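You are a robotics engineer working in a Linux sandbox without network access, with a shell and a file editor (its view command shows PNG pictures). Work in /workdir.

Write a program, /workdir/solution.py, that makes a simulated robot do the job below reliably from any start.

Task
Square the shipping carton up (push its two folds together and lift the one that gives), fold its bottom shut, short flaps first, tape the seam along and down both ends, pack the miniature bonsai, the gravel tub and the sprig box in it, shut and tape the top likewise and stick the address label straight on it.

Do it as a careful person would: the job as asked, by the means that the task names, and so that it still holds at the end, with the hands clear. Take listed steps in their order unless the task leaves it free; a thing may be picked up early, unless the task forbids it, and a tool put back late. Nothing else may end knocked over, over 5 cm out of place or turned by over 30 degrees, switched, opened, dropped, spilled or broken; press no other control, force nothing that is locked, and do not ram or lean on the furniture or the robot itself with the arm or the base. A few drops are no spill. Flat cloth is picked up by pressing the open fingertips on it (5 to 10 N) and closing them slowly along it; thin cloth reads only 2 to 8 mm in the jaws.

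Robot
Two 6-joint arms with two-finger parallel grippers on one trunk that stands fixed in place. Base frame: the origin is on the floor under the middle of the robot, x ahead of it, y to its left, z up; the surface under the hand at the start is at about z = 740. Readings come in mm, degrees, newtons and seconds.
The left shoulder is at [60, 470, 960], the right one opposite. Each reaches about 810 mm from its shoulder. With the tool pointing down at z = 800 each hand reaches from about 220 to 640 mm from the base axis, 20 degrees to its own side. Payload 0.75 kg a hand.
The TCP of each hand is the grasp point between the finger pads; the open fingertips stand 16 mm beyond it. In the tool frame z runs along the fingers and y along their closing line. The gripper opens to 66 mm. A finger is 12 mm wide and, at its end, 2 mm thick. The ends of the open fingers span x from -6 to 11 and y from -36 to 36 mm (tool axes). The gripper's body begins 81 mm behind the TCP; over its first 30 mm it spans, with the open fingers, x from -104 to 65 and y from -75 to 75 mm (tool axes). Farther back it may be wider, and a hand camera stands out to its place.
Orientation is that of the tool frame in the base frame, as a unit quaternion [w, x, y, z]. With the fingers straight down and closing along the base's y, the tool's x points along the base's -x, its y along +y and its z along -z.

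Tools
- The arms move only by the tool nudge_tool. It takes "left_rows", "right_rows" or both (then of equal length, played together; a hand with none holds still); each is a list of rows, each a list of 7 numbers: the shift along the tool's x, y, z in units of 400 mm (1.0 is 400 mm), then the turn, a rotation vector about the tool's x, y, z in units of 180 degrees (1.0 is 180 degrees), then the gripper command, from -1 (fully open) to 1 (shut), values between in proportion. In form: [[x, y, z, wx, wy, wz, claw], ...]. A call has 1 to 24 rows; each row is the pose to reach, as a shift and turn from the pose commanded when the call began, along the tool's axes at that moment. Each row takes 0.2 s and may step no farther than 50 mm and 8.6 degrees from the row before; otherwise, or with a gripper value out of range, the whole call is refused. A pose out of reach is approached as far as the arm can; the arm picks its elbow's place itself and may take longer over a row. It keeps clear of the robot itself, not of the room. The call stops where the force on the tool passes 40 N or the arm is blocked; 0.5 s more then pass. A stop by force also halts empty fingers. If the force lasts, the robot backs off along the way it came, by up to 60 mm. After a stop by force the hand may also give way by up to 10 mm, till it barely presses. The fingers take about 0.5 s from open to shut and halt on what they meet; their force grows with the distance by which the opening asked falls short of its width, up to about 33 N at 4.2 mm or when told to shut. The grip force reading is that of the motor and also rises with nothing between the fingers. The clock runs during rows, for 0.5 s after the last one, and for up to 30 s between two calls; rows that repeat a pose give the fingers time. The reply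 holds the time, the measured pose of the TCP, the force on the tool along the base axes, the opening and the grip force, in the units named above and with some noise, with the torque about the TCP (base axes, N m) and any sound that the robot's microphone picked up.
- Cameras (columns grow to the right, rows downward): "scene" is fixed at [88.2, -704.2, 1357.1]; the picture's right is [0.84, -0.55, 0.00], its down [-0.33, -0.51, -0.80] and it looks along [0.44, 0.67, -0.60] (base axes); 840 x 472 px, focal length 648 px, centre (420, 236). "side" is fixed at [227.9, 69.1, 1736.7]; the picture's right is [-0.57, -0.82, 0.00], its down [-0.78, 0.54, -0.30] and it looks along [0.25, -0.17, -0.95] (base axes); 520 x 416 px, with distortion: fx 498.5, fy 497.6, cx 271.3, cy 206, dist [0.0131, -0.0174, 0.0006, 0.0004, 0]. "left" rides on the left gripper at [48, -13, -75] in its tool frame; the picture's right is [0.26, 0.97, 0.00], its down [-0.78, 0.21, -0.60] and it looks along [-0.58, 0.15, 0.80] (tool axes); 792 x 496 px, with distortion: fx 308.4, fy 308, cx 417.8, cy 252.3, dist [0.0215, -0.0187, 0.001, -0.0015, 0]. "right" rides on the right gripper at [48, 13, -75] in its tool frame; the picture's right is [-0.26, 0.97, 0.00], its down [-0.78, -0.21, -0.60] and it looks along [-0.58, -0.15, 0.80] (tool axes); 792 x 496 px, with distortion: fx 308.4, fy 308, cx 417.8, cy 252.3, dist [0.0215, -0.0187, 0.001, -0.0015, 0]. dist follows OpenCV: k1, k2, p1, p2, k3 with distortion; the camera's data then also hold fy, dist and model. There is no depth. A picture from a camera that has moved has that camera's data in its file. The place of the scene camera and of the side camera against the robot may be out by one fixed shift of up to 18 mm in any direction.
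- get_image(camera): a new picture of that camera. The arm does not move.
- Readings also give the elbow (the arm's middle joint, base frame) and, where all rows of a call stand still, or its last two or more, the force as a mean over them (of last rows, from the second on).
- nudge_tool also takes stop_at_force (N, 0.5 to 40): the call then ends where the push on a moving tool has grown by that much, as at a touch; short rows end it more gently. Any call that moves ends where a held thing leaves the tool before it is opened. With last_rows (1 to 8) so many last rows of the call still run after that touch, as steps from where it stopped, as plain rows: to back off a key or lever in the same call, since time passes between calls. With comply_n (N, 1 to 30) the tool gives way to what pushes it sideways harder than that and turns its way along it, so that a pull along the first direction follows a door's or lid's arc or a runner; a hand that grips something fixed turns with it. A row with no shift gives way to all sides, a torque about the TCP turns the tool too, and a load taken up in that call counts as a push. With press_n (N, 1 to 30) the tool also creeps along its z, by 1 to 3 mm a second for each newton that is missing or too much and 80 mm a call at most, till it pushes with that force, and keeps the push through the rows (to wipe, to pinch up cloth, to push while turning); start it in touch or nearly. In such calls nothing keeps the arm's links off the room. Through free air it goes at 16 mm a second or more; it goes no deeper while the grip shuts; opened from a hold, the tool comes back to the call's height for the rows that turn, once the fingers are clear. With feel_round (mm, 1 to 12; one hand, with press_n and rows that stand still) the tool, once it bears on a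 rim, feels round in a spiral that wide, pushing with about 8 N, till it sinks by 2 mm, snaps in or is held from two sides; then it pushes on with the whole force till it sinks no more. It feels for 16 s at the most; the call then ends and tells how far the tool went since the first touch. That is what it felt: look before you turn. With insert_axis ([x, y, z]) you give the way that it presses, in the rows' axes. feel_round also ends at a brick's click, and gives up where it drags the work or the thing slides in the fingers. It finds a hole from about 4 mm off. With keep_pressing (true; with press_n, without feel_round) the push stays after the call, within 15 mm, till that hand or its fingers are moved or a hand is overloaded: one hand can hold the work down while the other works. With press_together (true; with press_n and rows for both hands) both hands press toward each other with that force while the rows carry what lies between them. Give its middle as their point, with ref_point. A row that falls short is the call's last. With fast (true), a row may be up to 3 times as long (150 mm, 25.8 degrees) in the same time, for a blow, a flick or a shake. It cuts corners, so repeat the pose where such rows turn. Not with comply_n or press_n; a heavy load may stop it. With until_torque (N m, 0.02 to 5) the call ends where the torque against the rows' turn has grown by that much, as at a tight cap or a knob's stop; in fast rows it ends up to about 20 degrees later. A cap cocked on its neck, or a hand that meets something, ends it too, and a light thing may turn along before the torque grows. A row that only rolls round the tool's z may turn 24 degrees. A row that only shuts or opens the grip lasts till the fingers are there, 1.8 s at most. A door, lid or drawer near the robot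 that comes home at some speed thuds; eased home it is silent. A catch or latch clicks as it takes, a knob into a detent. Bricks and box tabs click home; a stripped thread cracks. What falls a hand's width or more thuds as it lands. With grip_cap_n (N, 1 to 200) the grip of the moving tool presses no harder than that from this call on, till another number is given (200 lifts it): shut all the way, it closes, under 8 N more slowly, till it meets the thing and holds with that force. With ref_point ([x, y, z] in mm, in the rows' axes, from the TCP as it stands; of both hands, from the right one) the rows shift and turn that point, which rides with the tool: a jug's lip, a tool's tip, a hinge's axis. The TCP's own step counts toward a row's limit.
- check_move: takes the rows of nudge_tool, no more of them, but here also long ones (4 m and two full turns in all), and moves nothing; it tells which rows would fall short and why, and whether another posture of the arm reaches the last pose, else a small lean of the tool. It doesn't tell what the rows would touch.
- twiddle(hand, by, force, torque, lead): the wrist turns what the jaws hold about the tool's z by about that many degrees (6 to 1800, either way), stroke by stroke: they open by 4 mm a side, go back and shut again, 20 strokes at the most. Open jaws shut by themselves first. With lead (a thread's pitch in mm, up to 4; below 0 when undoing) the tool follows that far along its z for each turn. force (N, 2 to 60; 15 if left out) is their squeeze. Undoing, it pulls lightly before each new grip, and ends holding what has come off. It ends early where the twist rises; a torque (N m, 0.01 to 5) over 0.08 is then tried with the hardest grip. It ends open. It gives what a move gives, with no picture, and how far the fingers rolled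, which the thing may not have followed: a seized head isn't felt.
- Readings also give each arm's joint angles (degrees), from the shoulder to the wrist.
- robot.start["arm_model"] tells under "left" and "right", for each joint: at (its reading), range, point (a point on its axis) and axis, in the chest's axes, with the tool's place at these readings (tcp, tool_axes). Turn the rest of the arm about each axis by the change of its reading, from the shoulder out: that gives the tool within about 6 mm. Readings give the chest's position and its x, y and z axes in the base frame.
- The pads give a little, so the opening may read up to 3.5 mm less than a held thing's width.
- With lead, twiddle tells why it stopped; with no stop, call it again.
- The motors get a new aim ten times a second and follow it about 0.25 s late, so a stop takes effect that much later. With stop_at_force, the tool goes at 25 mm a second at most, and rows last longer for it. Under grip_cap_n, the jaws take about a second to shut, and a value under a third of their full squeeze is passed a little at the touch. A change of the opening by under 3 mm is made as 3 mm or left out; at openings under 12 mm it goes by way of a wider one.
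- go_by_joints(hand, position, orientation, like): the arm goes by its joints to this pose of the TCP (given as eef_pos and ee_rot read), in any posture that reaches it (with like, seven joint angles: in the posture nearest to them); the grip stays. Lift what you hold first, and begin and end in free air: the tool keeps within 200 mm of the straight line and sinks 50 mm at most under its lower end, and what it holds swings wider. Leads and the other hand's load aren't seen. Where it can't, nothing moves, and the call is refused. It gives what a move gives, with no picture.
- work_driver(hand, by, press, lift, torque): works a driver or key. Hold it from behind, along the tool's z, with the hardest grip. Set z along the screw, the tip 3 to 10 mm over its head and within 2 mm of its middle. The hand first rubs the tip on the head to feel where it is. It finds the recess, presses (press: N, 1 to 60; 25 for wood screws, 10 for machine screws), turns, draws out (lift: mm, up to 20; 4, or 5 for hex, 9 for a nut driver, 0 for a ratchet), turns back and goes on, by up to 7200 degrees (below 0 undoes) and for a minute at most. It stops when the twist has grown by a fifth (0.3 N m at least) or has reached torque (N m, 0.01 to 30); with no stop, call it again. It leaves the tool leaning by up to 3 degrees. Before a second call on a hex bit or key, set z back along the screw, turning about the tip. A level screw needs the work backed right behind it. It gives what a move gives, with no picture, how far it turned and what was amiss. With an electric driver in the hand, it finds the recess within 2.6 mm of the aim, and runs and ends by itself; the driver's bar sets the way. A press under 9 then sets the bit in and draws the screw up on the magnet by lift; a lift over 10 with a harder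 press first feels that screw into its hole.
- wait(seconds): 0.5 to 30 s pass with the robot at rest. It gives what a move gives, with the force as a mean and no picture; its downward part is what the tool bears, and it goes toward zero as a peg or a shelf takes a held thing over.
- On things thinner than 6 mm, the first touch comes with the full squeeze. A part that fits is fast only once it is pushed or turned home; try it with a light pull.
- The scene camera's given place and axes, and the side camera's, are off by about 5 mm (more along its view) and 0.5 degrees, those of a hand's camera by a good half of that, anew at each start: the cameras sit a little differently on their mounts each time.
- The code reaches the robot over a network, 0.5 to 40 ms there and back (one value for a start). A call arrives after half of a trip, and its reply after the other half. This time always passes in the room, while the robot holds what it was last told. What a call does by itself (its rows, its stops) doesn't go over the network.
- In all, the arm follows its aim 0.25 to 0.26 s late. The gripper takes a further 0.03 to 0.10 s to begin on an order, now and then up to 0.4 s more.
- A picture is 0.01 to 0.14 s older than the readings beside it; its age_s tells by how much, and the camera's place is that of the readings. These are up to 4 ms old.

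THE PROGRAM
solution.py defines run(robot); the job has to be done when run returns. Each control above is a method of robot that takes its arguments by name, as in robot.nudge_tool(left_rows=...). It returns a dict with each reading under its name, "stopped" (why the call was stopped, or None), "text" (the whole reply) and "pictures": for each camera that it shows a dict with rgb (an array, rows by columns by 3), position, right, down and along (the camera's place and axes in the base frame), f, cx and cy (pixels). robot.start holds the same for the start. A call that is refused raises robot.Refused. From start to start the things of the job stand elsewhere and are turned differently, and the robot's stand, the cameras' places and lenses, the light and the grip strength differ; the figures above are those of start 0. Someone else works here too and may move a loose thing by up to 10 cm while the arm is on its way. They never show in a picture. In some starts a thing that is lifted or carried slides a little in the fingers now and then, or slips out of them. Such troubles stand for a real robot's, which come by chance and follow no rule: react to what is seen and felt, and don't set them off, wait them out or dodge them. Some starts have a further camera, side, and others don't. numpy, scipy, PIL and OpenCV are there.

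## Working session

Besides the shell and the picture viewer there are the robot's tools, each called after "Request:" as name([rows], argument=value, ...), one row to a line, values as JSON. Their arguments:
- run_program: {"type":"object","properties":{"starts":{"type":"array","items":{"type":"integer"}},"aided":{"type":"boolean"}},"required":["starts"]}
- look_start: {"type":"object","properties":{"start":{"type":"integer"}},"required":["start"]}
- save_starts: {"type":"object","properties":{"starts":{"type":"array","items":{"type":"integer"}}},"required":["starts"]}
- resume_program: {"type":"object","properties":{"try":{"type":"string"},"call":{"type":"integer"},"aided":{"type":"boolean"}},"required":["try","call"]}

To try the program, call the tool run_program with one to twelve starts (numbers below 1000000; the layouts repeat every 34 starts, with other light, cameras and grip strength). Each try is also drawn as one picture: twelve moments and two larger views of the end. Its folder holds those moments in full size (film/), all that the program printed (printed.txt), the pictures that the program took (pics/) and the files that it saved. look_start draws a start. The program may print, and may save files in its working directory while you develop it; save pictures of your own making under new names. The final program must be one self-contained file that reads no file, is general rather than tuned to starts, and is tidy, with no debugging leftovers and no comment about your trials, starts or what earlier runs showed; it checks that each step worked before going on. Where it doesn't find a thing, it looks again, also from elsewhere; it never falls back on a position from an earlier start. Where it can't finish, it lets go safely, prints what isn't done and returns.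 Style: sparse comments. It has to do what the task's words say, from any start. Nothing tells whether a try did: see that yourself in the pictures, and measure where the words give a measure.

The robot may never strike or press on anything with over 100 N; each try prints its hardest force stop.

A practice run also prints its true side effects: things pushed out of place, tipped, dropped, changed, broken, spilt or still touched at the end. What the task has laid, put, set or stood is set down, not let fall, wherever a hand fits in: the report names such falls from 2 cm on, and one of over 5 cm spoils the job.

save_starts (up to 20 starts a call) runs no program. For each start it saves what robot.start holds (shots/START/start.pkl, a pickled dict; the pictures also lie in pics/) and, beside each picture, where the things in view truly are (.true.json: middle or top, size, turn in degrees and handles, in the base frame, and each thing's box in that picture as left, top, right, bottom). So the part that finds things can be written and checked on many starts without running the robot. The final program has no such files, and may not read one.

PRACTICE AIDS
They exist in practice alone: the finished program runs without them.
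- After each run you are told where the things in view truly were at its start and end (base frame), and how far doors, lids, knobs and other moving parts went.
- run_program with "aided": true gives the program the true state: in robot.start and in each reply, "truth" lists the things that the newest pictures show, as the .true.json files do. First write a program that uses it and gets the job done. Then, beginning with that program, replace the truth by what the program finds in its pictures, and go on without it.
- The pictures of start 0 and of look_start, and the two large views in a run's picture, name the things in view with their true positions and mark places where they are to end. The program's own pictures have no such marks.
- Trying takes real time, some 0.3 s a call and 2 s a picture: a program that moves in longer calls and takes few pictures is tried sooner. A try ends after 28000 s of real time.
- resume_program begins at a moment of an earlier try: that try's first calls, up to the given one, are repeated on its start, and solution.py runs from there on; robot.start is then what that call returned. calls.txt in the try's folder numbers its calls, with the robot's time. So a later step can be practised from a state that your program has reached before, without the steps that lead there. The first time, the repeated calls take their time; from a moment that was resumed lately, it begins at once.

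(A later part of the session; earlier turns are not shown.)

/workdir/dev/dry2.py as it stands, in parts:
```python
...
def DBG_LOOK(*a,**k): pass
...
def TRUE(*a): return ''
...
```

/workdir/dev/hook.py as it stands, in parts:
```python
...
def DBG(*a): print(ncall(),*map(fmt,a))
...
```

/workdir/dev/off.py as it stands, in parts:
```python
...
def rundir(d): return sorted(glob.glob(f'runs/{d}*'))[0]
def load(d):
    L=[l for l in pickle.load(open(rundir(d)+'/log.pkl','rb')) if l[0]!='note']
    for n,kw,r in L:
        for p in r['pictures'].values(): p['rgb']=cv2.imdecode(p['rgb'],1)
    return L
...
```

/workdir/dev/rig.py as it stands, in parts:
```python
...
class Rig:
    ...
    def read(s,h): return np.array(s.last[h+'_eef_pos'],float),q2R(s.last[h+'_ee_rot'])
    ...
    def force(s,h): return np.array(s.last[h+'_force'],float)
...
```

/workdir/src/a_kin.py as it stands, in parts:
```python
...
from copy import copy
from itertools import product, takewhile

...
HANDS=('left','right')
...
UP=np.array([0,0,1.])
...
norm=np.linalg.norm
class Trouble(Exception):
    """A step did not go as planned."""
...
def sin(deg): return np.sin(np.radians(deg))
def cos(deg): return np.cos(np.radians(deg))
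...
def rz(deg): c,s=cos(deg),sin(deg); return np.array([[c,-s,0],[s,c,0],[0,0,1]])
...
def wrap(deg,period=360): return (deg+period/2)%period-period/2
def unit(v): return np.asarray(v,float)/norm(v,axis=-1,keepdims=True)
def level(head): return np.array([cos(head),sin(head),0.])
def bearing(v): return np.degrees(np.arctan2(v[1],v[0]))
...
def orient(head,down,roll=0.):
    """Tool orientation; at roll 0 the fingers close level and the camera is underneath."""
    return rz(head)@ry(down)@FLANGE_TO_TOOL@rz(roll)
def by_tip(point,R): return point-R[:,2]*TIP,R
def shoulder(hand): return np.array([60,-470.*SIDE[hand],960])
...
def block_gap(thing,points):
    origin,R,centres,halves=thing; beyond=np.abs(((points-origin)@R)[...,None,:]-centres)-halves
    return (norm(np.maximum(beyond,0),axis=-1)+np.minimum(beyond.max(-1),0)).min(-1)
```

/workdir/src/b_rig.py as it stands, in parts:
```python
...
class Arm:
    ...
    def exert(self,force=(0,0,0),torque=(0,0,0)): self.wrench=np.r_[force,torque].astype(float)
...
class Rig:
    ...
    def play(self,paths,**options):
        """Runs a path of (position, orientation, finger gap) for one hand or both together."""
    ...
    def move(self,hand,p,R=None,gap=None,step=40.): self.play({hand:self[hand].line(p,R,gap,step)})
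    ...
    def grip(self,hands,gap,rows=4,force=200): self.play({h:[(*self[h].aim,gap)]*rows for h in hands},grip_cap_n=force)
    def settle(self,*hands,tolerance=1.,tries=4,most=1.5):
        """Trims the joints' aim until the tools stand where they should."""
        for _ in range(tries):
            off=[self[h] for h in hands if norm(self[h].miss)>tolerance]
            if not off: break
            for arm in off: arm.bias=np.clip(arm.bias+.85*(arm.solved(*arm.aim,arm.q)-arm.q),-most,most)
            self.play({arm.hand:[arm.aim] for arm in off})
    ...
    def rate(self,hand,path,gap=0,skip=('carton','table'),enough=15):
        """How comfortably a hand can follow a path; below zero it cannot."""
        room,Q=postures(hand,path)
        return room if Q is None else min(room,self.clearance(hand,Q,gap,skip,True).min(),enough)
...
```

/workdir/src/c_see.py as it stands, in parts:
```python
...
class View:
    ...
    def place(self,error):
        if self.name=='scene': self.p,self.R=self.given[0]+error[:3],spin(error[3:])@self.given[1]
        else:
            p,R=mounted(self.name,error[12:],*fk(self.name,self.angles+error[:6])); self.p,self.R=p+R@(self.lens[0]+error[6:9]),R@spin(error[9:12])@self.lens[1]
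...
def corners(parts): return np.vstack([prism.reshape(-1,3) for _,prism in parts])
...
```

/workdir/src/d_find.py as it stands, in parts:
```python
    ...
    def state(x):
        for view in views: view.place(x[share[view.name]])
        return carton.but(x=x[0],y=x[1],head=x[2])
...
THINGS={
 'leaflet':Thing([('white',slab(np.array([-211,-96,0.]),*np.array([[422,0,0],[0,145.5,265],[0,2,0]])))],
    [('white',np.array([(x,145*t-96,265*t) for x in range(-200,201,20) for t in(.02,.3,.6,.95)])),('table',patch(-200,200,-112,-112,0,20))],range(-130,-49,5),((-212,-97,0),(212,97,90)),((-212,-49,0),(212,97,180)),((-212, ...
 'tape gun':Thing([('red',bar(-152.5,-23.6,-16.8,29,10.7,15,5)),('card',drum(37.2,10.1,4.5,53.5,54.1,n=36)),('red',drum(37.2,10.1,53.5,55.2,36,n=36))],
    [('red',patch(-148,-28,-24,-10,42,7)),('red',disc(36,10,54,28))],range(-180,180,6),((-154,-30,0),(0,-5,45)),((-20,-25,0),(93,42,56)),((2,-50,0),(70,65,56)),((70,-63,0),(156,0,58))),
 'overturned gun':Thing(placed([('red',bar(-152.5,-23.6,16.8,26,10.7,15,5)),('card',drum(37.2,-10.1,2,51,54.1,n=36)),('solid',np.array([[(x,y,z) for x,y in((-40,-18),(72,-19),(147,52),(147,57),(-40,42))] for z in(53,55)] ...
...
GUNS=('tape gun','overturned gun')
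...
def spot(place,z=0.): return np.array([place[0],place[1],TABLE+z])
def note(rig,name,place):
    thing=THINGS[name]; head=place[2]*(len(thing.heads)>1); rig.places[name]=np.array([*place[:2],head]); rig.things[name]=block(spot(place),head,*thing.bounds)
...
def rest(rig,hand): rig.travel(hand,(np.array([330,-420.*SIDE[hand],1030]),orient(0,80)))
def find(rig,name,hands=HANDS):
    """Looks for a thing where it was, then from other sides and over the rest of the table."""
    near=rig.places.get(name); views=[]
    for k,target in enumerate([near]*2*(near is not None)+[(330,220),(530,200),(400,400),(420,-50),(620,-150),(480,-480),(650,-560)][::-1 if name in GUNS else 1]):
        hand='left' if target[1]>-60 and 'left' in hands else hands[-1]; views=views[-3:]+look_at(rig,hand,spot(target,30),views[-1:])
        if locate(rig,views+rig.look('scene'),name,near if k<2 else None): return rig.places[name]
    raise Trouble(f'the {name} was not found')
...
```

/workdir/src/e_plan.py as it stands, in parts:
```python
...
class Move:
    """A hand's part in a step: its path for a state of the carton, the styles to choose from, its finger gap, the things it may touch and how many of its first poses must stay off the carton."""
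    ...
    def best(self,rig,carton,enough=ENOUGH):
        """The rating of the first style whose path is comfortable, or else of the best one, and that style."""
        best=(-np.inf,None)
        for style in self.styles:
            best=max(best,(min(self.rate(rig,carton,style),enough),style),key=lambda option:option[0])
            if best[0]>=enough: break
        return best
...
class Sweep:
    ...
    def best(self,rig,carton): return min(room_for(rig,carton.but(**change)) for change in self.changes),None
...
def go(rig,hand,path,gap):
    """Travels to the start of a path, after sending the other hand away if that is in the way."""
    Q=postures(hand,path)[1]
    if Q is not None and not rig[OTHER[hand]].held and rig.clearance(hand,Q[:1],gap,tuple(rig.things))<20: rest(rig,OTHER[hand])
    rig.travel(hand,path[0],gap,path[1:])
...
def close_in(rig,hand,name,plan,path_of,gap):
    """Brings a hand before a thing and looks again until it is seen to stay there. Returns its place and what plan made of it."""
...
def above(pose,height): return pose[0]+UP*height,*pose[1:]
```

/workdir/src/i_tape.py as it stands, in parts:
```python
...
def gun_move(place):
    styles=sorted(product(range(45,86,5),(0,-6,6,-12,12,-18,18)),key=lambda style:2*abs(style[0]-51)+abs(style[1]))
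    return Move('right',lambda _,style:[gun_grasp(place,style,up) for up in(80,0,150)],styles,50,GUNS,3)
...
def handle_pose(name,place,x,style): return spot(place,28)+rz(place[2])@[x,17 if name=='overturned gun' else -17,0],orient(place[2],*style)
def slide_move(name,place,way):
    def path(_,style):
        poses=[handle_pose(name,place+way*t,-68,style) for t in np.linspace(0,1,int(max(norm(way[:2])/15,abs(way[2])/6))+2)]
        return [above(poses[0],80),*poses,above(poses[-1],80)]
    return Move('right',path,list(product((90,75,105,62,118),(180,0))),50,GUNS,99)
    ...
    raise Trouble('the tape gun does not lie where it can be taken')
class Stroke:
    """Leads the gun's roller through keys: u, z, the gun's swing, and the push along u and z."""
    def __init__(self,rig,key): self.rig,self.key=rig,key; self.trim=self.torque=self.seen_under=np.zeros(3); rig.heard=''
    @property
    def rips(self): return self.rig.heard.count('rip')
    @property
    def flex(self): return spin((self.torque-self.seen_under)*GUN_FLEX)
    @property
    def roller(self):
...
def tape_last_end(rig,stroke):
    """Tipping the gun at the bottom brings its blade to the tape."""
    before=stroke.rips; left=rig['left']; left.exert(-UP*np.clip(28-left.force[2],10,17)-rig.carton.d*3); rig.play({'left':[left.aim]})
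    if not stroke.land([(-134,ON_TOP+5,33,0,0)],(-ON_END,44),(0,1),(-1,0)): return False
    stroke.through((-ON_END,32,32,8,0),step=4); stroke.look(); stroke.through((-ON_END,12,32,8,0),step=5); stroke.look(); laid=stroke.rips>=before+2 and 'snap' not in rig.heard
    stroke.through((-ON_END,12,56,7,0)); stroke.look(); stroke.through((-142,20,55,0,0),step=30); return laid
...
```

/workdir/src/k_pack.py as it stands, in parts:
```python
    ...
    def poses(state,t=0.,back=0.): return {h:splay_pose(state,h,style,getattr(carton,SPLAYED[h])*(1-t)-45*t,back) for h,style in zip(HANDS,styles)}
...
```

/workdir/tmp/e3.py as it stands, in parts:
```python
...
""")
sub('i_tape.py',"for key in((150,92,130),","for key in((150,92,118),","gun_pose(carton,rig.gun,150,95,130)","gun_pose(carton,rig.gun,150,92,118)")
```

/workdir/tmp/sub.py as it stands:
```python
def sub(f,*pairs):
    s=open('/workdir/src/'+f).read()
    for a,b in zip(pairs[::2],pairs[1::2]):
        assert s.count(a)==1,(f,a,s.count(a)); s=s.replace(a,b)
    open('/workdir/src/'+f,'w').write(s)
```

```bash
cd /workdir && python3 - <<'E'
import pickle,sys,numpy as np
L=pickle.load(open('runs/097_start17/log.pkl','rb'))
for i,(n,kw,r) in enumerate(L):
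    if 395<=i<=535:
        T={t['name']:t for t in r.get('truth',[])}
        c=T.get('shipping carton'); k=T.get('shipping carton back wall'); anyc=[t for n_,t in T.items() if 'carton' in n_ and 'flap' in n_]
        if n=='nudge_tool' and ('left_rows' in kw or r.get('heard') or i>486): print(i,'L' if 'left_rows' in kw else 'R',np.round(r['left_force']),np.round(r['right_force']),r.get('heard') or '',c and (c['centre'],c['yaw'],c['tilt']))
E
python3 tmp/v.py 097_start17 495 535
```

```text
404 R [-3.  4. 13.] [-3. -3. -4.] rip ([314.0, -225.0, 871.0], -49.0, 90)
408 R [-2.  4. 12.] [12. -9. -6.] rip ([314.0, -225.0, 871.0], -49.0, 90)
413 R [-3.  4. 12.] [ 8. -7. -6.] rip ([314.0, -225.0, 871.0], -49.0, 90)
432 R [-1.  2. 13.] [ 5. -0.  2.] rip ([314.0, -225.0, 871.0], -49.0, 90)
438 R [-1.  2. 13.] [ 7. -1.  5.] rip ([314.0, -225.0, 871.0], -49.0, 90)
441 R [-2.  3. 11.] [ 5. -0.  4.] rip ([314.0, -225.0, 871.0], -49.0, 90)
444 R [-2.  2. 14.] [6. 0. 4.] rip ([314.0, -225.0, 871.0], -49.0, 90)
447 R [-2.  2. 12.] [4. 0. 4.] rip ([314.0, -225.0, 871.0], -49.0, 90)
451 R [-2.  3. 12.] [3. 0. 1.] rip ([314.0, -225.0, 871.0], -49.0, 90)
454 R [-1.  2. 12.] [ 0. -0.  2.] rip ([314.0, -225.0, 871.0], -49.0, 90)
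457 R [-1.  2. 12.] [3. 0. 4.] rip ([314.0, -225.0, 871.0], -49.0, 90)
458 L [-0. -0. -2.] [2. 0. 3.]  ([314.0, -225.0, 871.0], -49.0, 90)
459 L [-5.  3.  1.] [2. 0. 0.]  ([314.0, -225.0, 871.0], -49.0, 90)
460 L [-1.  1.  5.] [ 1. -0.  1.]  ([314.0, -225.0, 871.0], -49.0, 90)
461 L [2. 0. 4.] [ 1. -0.  1.]  ([314.0, -225.0, 871.0], -49.0, 90)
462 L [ 2. -0. -1.] [2. 0. 1.]  ([314.0, -225.0, 871.0], -49.0, 90)
463 L [-4.  5.  1.] [ 0. -1.  1.]  ([314.0, -225.0, 871.0], -49.0, 90)
464 L [-3.  4.  1.] [1. 0. 1.]  ([314.0, -225.0, 871.0], -49.0, 90)
465 L [-2.  2. 18.] [ 0.  1. -0.]  ([314.0, -225.0, 871.0], -49.0, 90)
474 R [-3.  4. 17.] [-1. -4.  5.] rip ([314.0, -225.0, 871.0], -49.0, 90)
478 R [-3.  3. 17.] [ 1. -3.  6.] rip ([314.0, -225.0, 871.0], -49.0, 90)
482 R [-2.  3. 18.] [ 1. -4.  5.] rip ([314.0, -225.0, 871.0], -49.0, 90)
487 R [-3.  3. 17.] [-0. -5.  5.]  ([314.0, -225.0, 871.0], -49.0, 90)
488 R [-3.  3. 18.] [ 0. -5.  4.] rip ([314.0, -225.0, 871.0], -49.0, 90)
489 R [-4.  3. 18.] [ 1. -5.  2.]  ([314.0, -225.0, 871.0], -49.0, 90)
490 R [-3.  3. 18.] [ 1. -4.  0.]  ([314.0, -225.0, 871.0], -49.0, 90)
491 R [-2.  3. 18.] [-0. -6. -2.]  ([314.0, -225.0, 871.0], -49.0, 90)
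492 R [-2.  4. 17.] [ 0. -6. -3.]  ([314.0, -225.0, 871.0], -49.0, 90)
493 R [-2.  4. 18.] [ 1. -7. -6.]  ([314.0, -225.0, 871.0], -49.0, 90)
494 L [ 4. -4. 14.] [ 0. -6. -6.]  ([314.0, -224.0, 872.0], -49.0, 90)
495 R [ 3. -5. 14.] [-0. -7. -6.]  ([313.0, -224.0, 872.0], -49.0, 90)
496 R [ 4. -5. 13.] [ 0. -8. -6.]  ([313.0, -224.0, 872.0], -49.0, 90)
497 R [ 3. -5. 13.] [ 0. -6. -6.]  ([313.0, -224.0, 872.0], -49.0, 90)
498 R [ 3. -5. 14.] [ 1. -8. -7.]  ([313.0, -224.0, 872.0], -49.0, 90)
499 R [ 3. -5. 15.] [ 0. -8. -6.]  ([313.0, -224.0, 872.0], -49.0, 90)
500 R [ 3. -4. 14.] [-2.  2. -3.]  ([313.0, -224.0, 872.0], -49.0, 90)
501 R [ 4. -4. 13.] [ 1.  2. -3.]  ([313.0, -224.0, 872.0], -49.0, 90)
502 R [ 4. -4. 14.] [ 0.  0. -2.]  ([313.0, -224.0, 872.0], -49.0, 90)
503 R [ 4. -5. 13.] [ 0.  0. -2.]  ([313.0, -224.0, 872.0], -49.0, 90)
505 R [ 4. -4. 14.] [-1.  7. -4.]  ([313.0, -224.0, 873.0], -49.0, 90)
506 R [ 4. -5. 14.] [-1. -5. -5.]  ([317.0, -225.0, 872.0], -48.0, 90)
508 R [ 3. -4. 13.] [-0. -5. -6.]  ([323.0, -227.0, 872.0], -46.0, 90)
510 R [ 4. -5. 13.] [-1. -4. -4.]  ([345.0, -230.0, 872.0], -39.0, 90)
512 R [ 3. -3. 14.] [ 0. -7. -5.]  ([345.0, -230.0, 872.0], -39.0, 90)
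513 R [ 4. -3. 13.] [ 1. -7. -6.]  ([345.0, -230.0, 872.0], -39.0, 90)
514 R [ 3. -3. 14.] [-0.  1. -7.]  ([345.0, -230.0, 872.0], -39.0, 90)
515 R [ 4. -3. 14.] [ 0. -1. -7.]  ([345.0, -230.0, 872.0], -39.0, 90)
516 R [ 3. -4. 14.] [ 1.  0. -7.]  ([345.0, -230.0, 872.0], -39.0, 90)
517 R [ 4. -3. 14.] [-1. 10. -3.]  ([345.0, -230.0, 872.0], -39.0, 90)
518 R [ 3. -3. 14.] [-0.  8. -4.]  ([345.0, -230.0, 872.0], -39.0, 90)
519 R [ 2. -3. 14.] [-1.  2. -2.]  ([345.0, -230.0, 872.0], -39.0, 90)
520 R [ 4. -3. 13.] [-0.  2. -2.]  ([345.0, -230.0, 872.0], -39.0, 90)
521 R [ 4. -3. 13.] [-0.  2. -2.]  ([345.0, -230.0, 872.0], -39.0, 90)
523 R [ 4. -3. 14.] [-1. -0. -2.]  ([345.0, -230.0, 872.0], -39.0, 90)
524 R [ 3. -2. 14.] [ 1. -4. -4.]  ([345.0, -230.0, 872.0], -39.0, 90)
526 R [ 4. -2. 14.] [-1. -5. -5.]  ([345.0, -230.0, 872.0], -39.0, 90)
528 R [ 2. -3. 13.] [-1.  1. -7.]  ([345.0, -230.0, 872.0], -39.0, 90)
529 R [ 3. -2. 13.] [-7.  0. -9.] snap ([345.0, -230.0, 872.0], -38.0, 90)
530 L [ 0. -1. -3.] [-6.  0. -9.]  ([347.0, -230.0, 871.0], -38.0, 90)
531 L [ 3. -2.  2.] [-7.  0. -9.]  ([347.0, -230.0, 871.0], -38.0, 90)
532 L [ 0. -1. -3.] [-6.  0. -8.]  ([347.0, -230.0, 871.0], -38.0, 90)
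533 R [-0.  0. -2.] [ -8.   1. -10.]  ([347.0, -230.0, 871.0], -38.0, 90)
534 L [ 1. -2. -1.] [ -8.   0. -10.]  ([347.0, -230.0, 871.0], -38.0, 90)
535 R [ 1. -1. -2.] [ -8.   2. -10.]  ([347.0, -230.0, 871.0], -38.0, 90)
504r 507r 509r 511r 522r 525r 527r
```

```bash
cd /workdir && python3 - <<'E'
import pickle,sys,numpy as np,glob
# last-end summary over all recent runs: left force z, carton motion, looks until rip
for d in sorted(glob.glob('runs/09[1-7]_start*')):
    try: L=pickle.load(open(d+'/log.pkl','rb')); out=open(d+'/out.txt').read().split('\n')
    except Exception as e: continue
    if len(L)<600: continue
    res=[]
    for j,l in enumerate(out):
        if ' -134,44,33,0,0 rol' in l:
            i=int(l.split()[0]); 
            if i>=len(L): continue
            def car(i):
                T={t['name']:t for t in L[i][2].get('truth',[])}; c=T.get('shipping carton') or T.get('shipping carton back wall'); return np.array([*c['centre'][:2],c['yaw']]) if c else np.full(3,np.nan)
            k=j+1; seq=[]
            while k<len(out) and ' rol ' in out[k]: seq.append(out[k].split()); k+=1
            pushes=[s[1].split(',')[3] for s in seq if s[1].split(',')[1] in('44','47','50','53','38','41')]
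            e=int(seq[-1][0]); res.append(f"Fz{L[i][2]['left_force'][2]:.0f}/{L[i-12][2]['left_force'][2]:.0f} push{''.join(pushes)} d{np.round(car(e)-car(i)).astype(int)} F{np.round(L[i][2]['right_force']).astype(int)}")
    print(d[5:],*res,sep=' | ')
E
```

```text
Traceback (most recent call last):
  File "<stdin>", line 17, in <module>
KeyError: 'left_force'
```

```bash
cd /workdir && cat > tmp/le.py <<'E'
import pickle,sys,numpy as np,glob
for d in sorted(glob.glob(sys.argv[1])):
    try: L=pickle.load(open(d+'/log.pkl','rb')); out=open(d+'/out.txt').read().split('\n')
    except Exception as e: continue
    if len(L)<600: continue
    res=[]
    def F(i,h):
        while h+'_force' not in L[i][2]: i-=1
        return np.array(L[i][2][h+'_force'])
    for j,l in enumerate(out):
        if ' -134,44,33,0,0 rol' in l:
            i=int(l.split()[0]); 
            if i>=len(L): continue
            def car(i):
                T={t['name']:t for t in L[i][2].get('truth',[])}; c=T.get('shipping carton') or T.get('shipping carton back wall'); return np.array([*c['centre'][:2],c['yaw']]) if c else np.full(3,np.nan)
            k=j+1; seq=[]
            while k<len(out) and ' rol ' in out[k]: seq.append(out[k].split()); k+=1
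            pushes=[s[1].split(',')[3] for s in seq]
            e=int(seq[-1][0]); res.append(f"Fz{F(i-12,'left')[2]:.0f}>{F(i,'left')[2]:.0f} p{''.join(pushes)} d{np.nan_to_num(np.round(car(e)-car(i))).astype(int)}")
    print(d[5:].replace('_start',':'),*res,sep=' | ')
E
python3 tmp/le.py 'runs/09[1-7]_start*'; python3 tmp/v.py 097_start17 4 390 504 507 509 511
```

```text
091:1 | Fz18>16 p2468887 d[ 4 -3  2] | Fz19>12 p246887 d[0 0 1]
091:2 | Fz17>14 p2468887 d[13 -4  4]
091:3 | Fz13>12 p2468024 d[ 4 -2  2] | Fz13>15 p246887 d[ 8 -4  3] | Fz20>17 p24887 d[0 0 0]
091:4 | Fz24>20 p24688887 d[0 0 0] | Fz23>22 p2468887 d[0 0 0]
091:7 | Fz19>13 p2468887 d[32 -9 10]
092:0 | Fz13>16 p246887 d[ 2 -2  1] | Fz18>16 p246887 d[1 0 0]
092:11 | Fz12>17 p246887 d[ 0 -1  1]
092:6 | Fz17>14 p2468887 d[ 7 -3  3] | Fz18>16 p2887 d[1 0 0]
092:8 | Fz19>13 p2468887 d[18 -7  6]
092:9 | Fz18>17 p2468887 d[2 0 0] | Fz17>15 p2468887 d[0 0 0]
093:10 | Fz14>18 p2468887 d[19 -7  7]
093:11 | Fz15>20 p246887 d[13 -5  5] | Fz20>19 p246887 d[ 0 -1  1]
093:12
093:13 | Fz13>20 p246887 d[ 0 -1  0]
093:2 | Fz13>25 p246887 d[ 1 -1  0] | Fz21>13 p24887 d[4 3 4]
093:31 | Fz17>19 p2468887 d[ 0 -1  0] | Fz18>13 p246887 d[0 0 0]
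093:7 | Fz13>22 p246887 d[-1 -2  0] | Fz17>10 p246887 d[1 1 1]
093:8 | Fz20>18 p2468887 d[ 3 -3  1] | Fz22>20 p246887 d[ 1 -1  0]
097:15 | Fz17>20 p2468887 d[ 0 -1  0] | Fz16>18 p246887 d[0 0 0]
097:16 | Fz16>18 p246887 d[10 -3  3] | Fz18>14 p246887 d[0 0 0]
097:17 | Fz17>13 p246024 d[32 -6 10] | Fz13>24 p2468887 d[0 0 0] | Fz11>26 p2468887 d[0 0 0]
097:18 | Fz14>22 p2468887 d[ 0 -1  0] | Fz21>19 p2468887 d[0 0 0]
097:19 | Fz13>19 p246887 d[ 4 -3  2] | Fz19>16 p246887 d[1 0 0]
097:20 | Fz12>24 p246887 d[ 8 -4  3] | Fz20>17 p24887 d[ 0 -1  1]
097:21 | Fz20>17 p2468887 d[ 3 -2  1] | Fz20>11 p246887 d[0 0 0]
```

View /workdir/tmp/m.png

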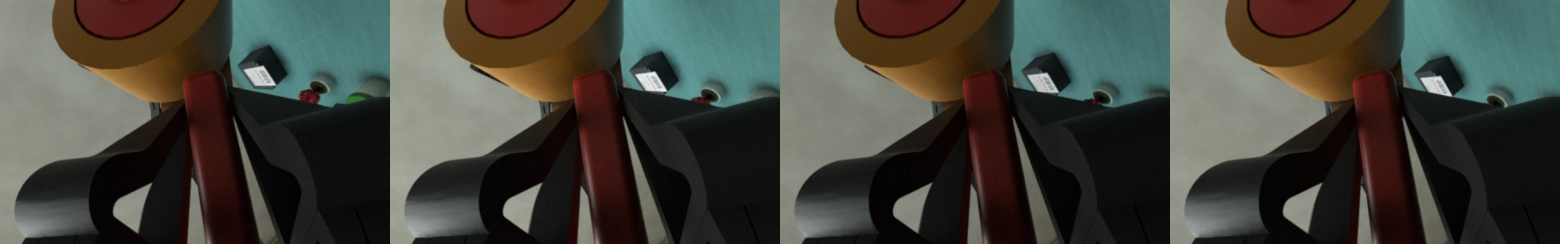

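```bash
cd /workdir; cat src/j_turn.py
```

```text
#: Turning the carton over
DIAGONAL=34.7
def cage_pose(hand,centre,head,angle,roll):
    """An open hand round one upright edge of the carton, which is turned by an angle about its level diagonal."""
    toward=-level(head)*SIDE[hand]; M=spin(-level(head)*angle); R=M@orient(bearing(toward),22*cos(angle),roll)
    return by_tip(centre-toward*111.8-M@cross(UP,toward)*9.9-R[:,0]*6*np.clip(R[:,0]@toward*5,-1,1),R)
def caged_path(carton,goal,hand,roll):
    """The hand's way while it helps to turn the carton over at the goal, or else to slide it there."""
    first,start=carton.head-DIAGONAL,carton.at(0,0,-11)
    if goal.closed_below==carton.closed_below: return [cage_pose(hand,state.at(0,0,-11),state.head-DIAGONAL,0,roll) for state in(carton.toward(goal,t) for t in np.linspace(0,1,13))]
    last,end=goal.head+DIAGONAL,goal.at(0,0,11); path=[cage_pose(hand,start+UP*z,first,0,roll) for z in(0,15,30,50)]
    for t in np.linspace(0,1,31)[1:]: path.append(cage_pose(hand,spot(start+(end-start)*t,171+30*sin(180*t)-25*t*t),first+(last-first)*t,180*t,roll))
    return path+[cage_pose(hand,end+UP*z,last,180,roll) for z in(55,35,20,10,4,0)]
def drawn_back(pose,back,up=0.): return pose[0]-level(bearing(pose[1][:,2]))*back+UP*up,pose[1]
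def cage_move(hand,start=None,goal=None):
    """A hand's part in moving the shut carton, for that carton as its start or else as its goal."""
    def path(carton,roll):
        poses=caged_path(start or carton,goal or carton,hand,roll)
        return [drawn_back(poses[0],45),*poses[::3],drawn_back(poses[-1],55,25)]
    return Move(hand,path,(180,0),56)
def carry_caged(rig,goal):
    """Moves the shut carton, holding it by two opposite upright edges."""
    carton,*rolls=approach(rig,*(cage_move(hand,goal=goal) for hand in HANDS)); paths={hand:caged_path(carton,goal,hand,roll) for hand,roll in zip(HANDS,rolls)}
    rig.move_both({h:drawn_back(paths[h][0],5) for h in HANDS},15); rig.settle(*HANDS)
    for part in([0,0,0],[1,2,3],*np.array_split(range(4,len(paths['left'])),4)):
        if part[0]>len(paths['left'])/2: expect(rig,goal)
        across=unit(paths['right'][part[-1]][0]-paths['left'][part[-1]][0])
        for hand in HANDS: rig[hand].exert(UP*.6-across*SIDE[hand]*6); rig[hand].held='carton'
        rig.play({h:[paths[h][k] for k in part] for h in HANDS}); DBG_LOOK(part[-1])
    for hand in HANDS: rig[hand].exert(); rig[hand].held=None
    rig.grip(HANDS,66,2); rig.move_both({h:drawn_back(paths[h][-1],55,25) for h in HANDS},12); track(rig)
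UPRIGHT=Carton(385,5,-95,closed_below=True)
def turn_over(rig):
    """Turns the carton onto its taped bottom."""
    if rig.carton.closed_below: return
    within_reach(rig,[cage_move(hand,goal=UPRIGHT) for hand in HANDS],taping_place); later=packing_place(rig)
    carry_caged(rig,station(rig,[*(cage_move(hand,start=rig.carton) for hand in HANDS),*(splay_move(hand,later) for hand in HANDS)],UPRIGHT,range(340,446,15),range(-100,51,15),range(-110,-79,5)))
```

```bash
cd /workdir && cat > dev/x_tow.py <<'E'
def experiment(rig):
    rig.gun_out=True; rig.gun_home=rig.places['tape gun']; del rig.things['tape gun']; rig.places['tape gun']=np.array([655,-504,139.])
    for h in HANDS: rest(rig,h)
    find(rig,'tape gun',('right',)); place=rig.places['tape gun']; DBG('gun',place,TRUE('tape gun'))
    hub=spot(place,55)+rz(place[2])@[37,10,0]; way=np.array([-130,0,0.]); right=rig['right']
    def pose(t,up=0): return by_tip(hub+way*t+UP*(up+3),orient(0,65,0))
    path=[pose(0,60),pose(0),pose(1),pose(1,60)]; DBG('rate',rig.rate('right',path,30,('tape gun',)))
    go(rig,'right',path,30); rig.move('right',*pose(0,12)); rig.settle('right'); right.exert(-UP*8); rig.move('right',*pose(0),step=5); DBG_LOOK('pressed',right.force,of='tape gun')
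    for t in(.25,.5,.75,1):
        right.exert(-UP*8+unit(way)*4); rig.move('right',*pose(t),step=8); DBG_LOOK(t,right.force,of='tape gun')
    right.exert(); rig.move('right',*pose(1,60)); DBG_LOOK('up',of='tape gun')
E
./bx 097_start14 6 425 dev/x_tow.py
```

```text
(no output)
```

Request:
resume_program(try="097_start14", call=425, aided=true)

```text
start 14: the program ran to its end; ended at 595 s after 22 calls; force stops 0; side effects: none; picture: runs/098_start14/film.png
truly, at the start (base frame, mm): shipping carton middle [476.0, -144.0, 742.0], turned -72.0 degrees; miniature bonsai middle [618.0, -74.0, 783.0], turned 147.0 degrees; shipping carton inside top [429.0, -160.0, 818.0], turned -72.0 degrees; gravel tub middle [438.0, 86.0, 771.0], turned 43.0 degrees; sprig box middle [326.0, 23.0, 757.0], turned -81.0 degrees; address label middle [595.0, 84.0, 815.0], turned -74.0 degrees; shipping carton front bottom flap middle [387.0, -174.0, 742.0], turned to 0.0 degrees (shut 90.0, open 0.0); shipping carton left bottom flap middle [380.0, -139.0, 748.0], turned to 0.0 degrees (shut 90.0, open 0.0); shipping carton back bottom flap middle [434.0, -316.0, 751.0], turned to 0.0 degrees (shut 90.0, open 0.0); shipping carton left wall middle [465.0, -111.0, 748.0], turned to 2.0 degrees (shut 90.0, open 0.0); shipping carton right bottom flap middle [449.0, -348.0, 744.0], turned to -0.0 degrees (shut 90.0, open 0.0); shipping carton back wall middle [523.0, -286.0, 751.0], turned to 178.0 degrees (shut 90.0, open 0.0); shipping carton right wall middle [534.0, -320.0, 744.0], turned to 2.0 degrees (shut 90.0, open 0.0); label feeder middle [620.0, 91.0, 777.0], turned -74.0 degrees; shipping carton left top flap middle [550.0, -82.0,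 748.0], turned to 0.0 degrees (shut 90.0, open 0.0); shipping carton front top flap middle [565.0, -114.0, 742.0], turned to 0.0 degrees (shut 90.0, open 0.0)
truly, at the end (base frame, mm): shipping carton middle [315.0, -220.0, 871.0], turned -49.0 degrees; miniature bonsai middle [546.0, 297.0, 783.0], turned -172.0 degrees; shipping carton inside top [372.0, -169.0, 921.0], turned -49.0 degrees; gravel tub middle [436.0, 297.0, 771.0], turned 64.0 degrees; sprig box middle [327.0, 300.0, 757.0], turned -56.0 degrees; address label middle [595.0, 84.0, 815.0], turned -74.0 degrees; red tape gun middle [523.0, -504.0, 769.0], turned 139.0 degrees; shipping carton right wall middle [448.0, -256.0, 871.0], turned to 87.4 degrees (shut 90.0, open 0.0); shipping carton right top flap middle [448.0, -256.0, 782.0], turned to -0.0 degrees (shut 90.0, open 0.0); shipping carton right bottom flap middle [424.0, -226.0, 924.0], turned to 88.9 degrees (shut 90.0, open 0.0); shipping carton front top flap middle [315.0, -219.0, 778.0], turned to 1.3 degrees (shut 90.0, open 0.0); shipping carton front bottom flap middle [338.0, -200.0, 950.0], turned to 53.3 degrees (shut 90.0, open 0.0); shipping carton back bottom flap middle [412.0, -144.0, 950.0], turned to 53.3 degrees (shut 90.0, open 0.0); shipping carton back wall middle [435.0, -124.0, 871.0], turned to 92.6 degrees (shut 90.0, open 0.0); shipping carton back top flap middle [434.0, -125.0, 778.0], turned to 1.6 degrees (shut 90.0, open 0.0); leaflet middle [793.0, -233.0, 873.0], turned -87.0 degrees
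truly, parts that move: shipping carton front bottom flap turns from 90 (shut) to 0 (open) degrees: 0 at the start, -3.4 to 90.3 on the way, 53.3 at the end; shipping carton left bottom flap turns from 90 (shut) to 0 (open) degrees: 0 at the start, 0 to 141.1 on the way, 89 at the end; shipping carton back bottom flap turns from 90 (shut) to 0 (open) degrees: 0 at the start, -7 to 90.3 on the way, 53.3 at the end; shipping carton left wall turns from 90 (shut) to 0 (open) degrees: 2 at the start, 2 to 135 on the way, 87.4 at the end; shipping carton right bottom flap turns from 90 (shut) to 0 (open) degrees: -0 at the start, -0 to 141 on the way, 88.9 at the end; shipping carton back wall turns from 90 (shut) to 0 (open) degrees: 178 at the start, 45 to 178 on the way, 92.6 at the end; shipping carton right wall turns from 90 (shut) to 0 (open) degrees: 2 at the start, 2 to 135 on the way, 87.4 at the end; shipping carton left top flap turns from 90 (shut) to 0 (open) degrees: 0 at the start, 0 to 1.6 on the way, 0.8 at the end
```

```bash
cd /workdir && ./out
```

```text
# runs/098_start14
== 6 tape the bottom #425
432 gun 663,-503,139 |T 655,-504,769 y139 t0
432 rate 5
437 pressed -7,0.8,20 l:1.4,-0.8,1 r:-4,-0.4,-0.4 |T 656,-504,769 y139 t0
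439 0.2 7.2,-0.4,10.5 l:1.5,-0.8,1.1 r:-3.3,0.8,0 |T 624,-503,769 y139 t0
441 0.5 7.4,0.6,10.5 l:1.6,-0.7,1.2 r:-2.7,1,-0.2 |T 592,-503,769 y139 t0
443 0.8 6.5,0.7,12.2 l:1.7,-0.7,1.3 r:-2.7,0.9,0 |T 560,-503,769 y139 t0
445 1 6.8,0.8,11.7 l:1.8,-0.7,1.4 r:-2.7,0.4,-0.2 |T 528,-504,769 y139 t0
447 up l:1.9,-0.7,1.5 r:0.2,-0.1,-2.2 |T 523,-504,769 y139 t0
end 447 None
```

```bash
cd /workdir/tmp && cat sub.py && cat ../dev/off.py | head -30 && python3 - <<'E'
from sub import sub
s=open('../src/i_tape.py').read()
a=s.index('def slide_move'); b=s.index('class Stroke')
new='''def skimming(poses): return [above(poses[0],80),*poses,above(poses[-1],80)]
def slide_move(name,place,way):
    shares=np.linspace(0,1,int(max(norm(way[:2])/15,abs(way[2])/6))+2)
    return Move('right',lambda _,style:skimming([handle_pose(name,place+way*t,-68,style) for t in shares]),list(product((90,75,105,62,118),(180,0))),50,GUNS,99)
def tow_move(_,place,way):
    """Fingertips pressed on the roll draw the gun along."""
    hub=spot(place,58)+rz(place[2])@[37,5,0]; head=bearing(hub-shoulder('right')); shares=np.linspace(0,1,int(norm(way)/10)+2)
    return Move('right',lambda _,style:skimming([by_tip(hub+way*t,orient(head,*style)) for t in shares]),list(product((70,55,85,40),(0,180))),50,GUNS,99)
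def press_on_roll(rig,pose):
    rig.move('right',*above(pose,12)); rig.settle('right'); rig['right'].exert(-UP*7); rig.move('right',*pose,step=5)
def roll_move(place):
    """Raises the handle's end until the gun hangs in line with the fingers, rolls it half round and lowers it."""
    def path(_,style):
        pitch,roll,way=style; p,R=handle_pose('overturned gun',place,-128,(pitch,roll))
        arc=[p+272*(level(place[2])*(1-cos(angle))+UP*sin(angle)) for angle in np.linspace(0,pitch,16)]
        return skimming([*((point,R) for point in arc),*((arc[-1]+UP*12,R@rz(way*turn)) for turn in range(0,181,12)),*((point,R@rz(180)) for point in arc[::-1])])
    return Move('right',path,list(product((62,70,55),(180,0),(1,-1))),50,GUNS,99)
def righting(rig,name,place):
    """The next thing to do with a fallen gun: roll it over, or bring it nearer to its place. Returns the path, the way to take hold and the goal."""
    if name=='overturned gun':
        rating,style=roll_move(place).best(rig,rig.carton,2)
        if rating>0: return roll_move(place).path(None,style),partial(close_on_handle,force=14),place
    outline=corners(THINGS[name].parts)[::3]; turn=wrap(rig.gun_home[2]-place[2])
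    def room(way): return min(block_gap(thing,outline@rz((place+way)[2]).T+spot(place+way)).min() for other,thing in rig.things.items() if other not in GUNS)
    shifts=[np.array(target)-place[:2] for target in((min(rig.gun_home[0],510),rig.gun_home[1]),(470,-540))]
    ways=[np.r_[shift,angle]*share for share,angle,shift in product((1,.6,.3),(turn,turn-360*np.sign(turn),turn/2),shifts)]
    drags=[np.r_[shift,0]*share for share,shift in product((1,.6,.3),shifts[::-1]) if norm(shift)*share>20]
    for way,mover,take_hold in[*((way,slide_move,close_on_handle) for way in ways+drags),*((way,tow_move,press_on_roll) for way in drags)]:
        if min(room(way*t) for t in np.linspace(0,1,12))<min(5,room(0*way)-3): continue
        move=mover(name,place,way); rating,style=move.best(rig,rig.carton,2)
        if rating>-1: return move.path(None,style),take_hold,place+way
    raise Trouble('the fallen tape gun is out of reach')
def right_gun(rig):
    """Gets a gun that has fallen to where it can be taken, and the right way up."""
    for _ in range(7):
        name=next(name for name in GUNS if name in rig.things); rating,style=gun_move(rig.places[name]).best(rig,rig.carton,2)
        if name=='tape gun' and rating>0 and style[0]<=55: return
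        place,_=close_in(rig,'right',name,lambda place:righting(rig,name,place),lambda place,planned:planned[0],50); path,take_hold,goal=righting(rig,name,place); DBG('right gun',name,place,goal)
        take_hold(rig,path[1]); del rig.things[name]; rig.places['tape gun']=goal
        rig.play({'right':path[2:-1]}); rig['right'].exert(); rig.grip(['right'],50); rig.move('right',*path[-1]); find(rig,'tape gun',('right',))
    raise Trouble('the tape gun does not lie where it can be taken')
'''
open('../src/i_tape.py','w').write(s[:a]+new+s[b:])
sub('a_kin.py','from itertools','from functools import partial\nfrom itertools')
sub('i_tape.py','np.clip(28-left.force[2],10,17)','np.clip(30-left.force[2],14,17)')
E
git status 2>/dev/null | head -1; grep -n 'partial' ../src/*.py | cut -c1-100
```

```text
def sub(f,*pairs):
    s=open('/workdir/src/'+f).read()
    for a,b in zip(pairs[::2],pairs[1::2]):
        assert s.count(a)==1,(f,a,s.count(a)); s=s.replace(a,b)
    open('/workdir/src/'+f,'w').write(s)
# offline helpers: rebuild Views from logs
import sys,pickle,glob,json,time,os
os.chdir('/workdir')
for f in sorted(glob.glob('src/[a-y]_*.py')): exec(compile(open(f).read(),f,'exec'))
def DBG(*a,**k): pass
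np.set_printoptions(suppress=True,linewidth=190,precision=1)
DQ={7:{'left':[.57,-.08,.19,-1.95,.07,-.21],'right':[-1.09,.26,.15,4.09,-1.73,1.7]},1:{'left':[.08,.22,-.36,-.13,.24,3.56],'right':[-.11,-.09,.37,.55,-.93,.25]}}
def rundir(d): return sorted(glob.glob(f'runs/{d}*'))[0]
def load(d):
    L=[l for l in pickle.load(open(rundir(d)+'/log.pkl','rb')) if l[0]!='note']
    for n,kw,r in L:
        for p in r['pictures'].values(): p['rgb']=cv2.imdecode(p['rgb'],1)
    return L
def shot(s):
    st=pickle.load(open(f'shots/{s}/start.pkl','rb')); T={}
    for f in glob.glob(f'shots/{s}/pics/*.true.json'):
        for t in json.load(open(f))['things']: T[t['name']]=t
    st['truth']=list(T.values()); return st
class Fake:
    def __init__(s,st): s.start=st
def names(r): return {t['name'].replace('shipping carton ','').replace('shipping ',''):t for t in r.get('truth',[])}
def replay(L,rig):
    for i,(n,kw,r) in enumerate(L):
        if 'left_eef_pos' in r:
            for a in rig.arms.values(): a.update(r)
        if n in('get_image','start'):
            for c,p in r['pictures'].items():
                if c!='side': yield i,View(rig,c,p),names(r)
def draw(v,parts,reach=4,step=7.,z=1):
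    im=cv2.resize(np.clip(v.rgb,0,255).astype(np.uint8)[...,::-1],None,fx=z,fy=z,interpolation=cv2.INTER_CUBIC)
../src/a_kin.py:5:from functools import partial
../src/i_tape.py:76:        if rating>0: return roll_move(place).path(None,style),partial(close_on_h
```

```bash
cd /workdir && cat > tmp/cover.py <<'E'
exec(open('/workdir/dev/off.py').read())
import io
class Un(pickle.Unpickler):
    def persistent_load(s,n): return globals().get(n)
def snap(run,step): return Un(io.BytesIO(pickle.load(open(rundir(run)+'/state.pkl','rb'))[step][1])).load()
rng=np.random.default_rng(int(sys.argv[1])); ok=n=0; t0=time.time()
for run in sys.argv[2:]:
  for k in range(10):
    rig=snap(run,7); rig.things.pop('tape gun',None)
    while True:
        name=GUNS[rng.integers(2)]; t=rng.random(); place=np.r_[rig.gun_home[:2]*(1-t)+np.array([620,-440])*t+rng.normal(size=2)*65,rng.uniform(-180,180)]
        pts=corners(THINGS[name].parts)@rz(place[2]).T+spot(place)
        if min(block_gap(th,pts).min() for th in rig.things.values())>0: break
    log=[]; first=(name,place.round()); res='loop'
    for _ in range(10):
        note(rig,name,place); rating,style=gun_move(place).best(rig,rig.carton,2)
        if name=='tape gun' and rating>0 and style[0]<=55: res='ok'; break
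        try: path,hold,goal=righting(rig,name,place)
        except Trouble: res='STUCK'; break
        del rig.things[name]; log.append('tow' if hold is press_on_roll else 'slide' if hold is close_on_handle else 'roll'); place=goal
        if log[-1]=='roll': name='tape gun'
    n+=1; ok+=res=='ok'
    if res!='ok' or len(log)>4: print(run,first,rig.gun_home.round(),log,res,place.round())
print(ok,n,time.time()-t0)
E
(timeout 550 python3 -u tmp/cover.py 1 097_start15 097_start16 097_start17 > tmp/c1.txt 2>&1 &); timeout 550 python3 -u tmp/cover.py 2 097_start18 097_start19 097_start20; sleep 5; cat tmp/c1.txt
```

```text
097_start19 ('overturned gun', array([ 576., -469.,  167.])) [ 443. -497.    8.] ['slide', 'slide', 'slide', 'slide', 'slide', 'slide', 'slide', 'slide', 'slide', 'slide'] loop [ 443. -497.    8.]
097_start19 ('overturned gun', array([ 475., -387., -161.])) [ 443. -497.    8.] ['slide', 'slide', 'slide', 'slide', 'slide', 'slide', 'slide', 'slide', 'slide', 'slide'] loop [ 443. -497. -352.]
28 30 2.642768621444702
097_start15 ('overturned gun', array([ 535., -504.,   -5.])) [ 504. -503.   -4.] ['slide', 'slide', 'slide', 'slide', 'slide', 'slide', 'slide', 'slide', 'slide', 'slide'] loop [ 504. -503.   -4.]
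097_start15 ('overturned gun', array([ 568., -467.,  127.])) [ 504. -503.   -4.] ['slide', 'slide', 'slide', 'slide', 'slide', 'slide', 'slide', 'slide', 'slide', 'slide'] loop [ 504. -503.   -4.]
097_start17 ('overturned gun', array([ 602., -498.,  112.])) [ 489. -527.   -9.] ['slide', 'slide', 'slide', 'slide', 'slide', 'slide', 'slide', 'slide', 'slide', 'slide'] loop [ 489. -527.   -9.]
097_start17 ('overturned gun', array([ 559., -554.,  179.])) [ 489. -527.   -9.] ['slide', 'slide', 'slide', 'slide', 'slide', 'slide', 'slide', 'slide', 'slide', 'slide'] loop [ 489. -527.  351.]
26 30 3.9915146827697754
```

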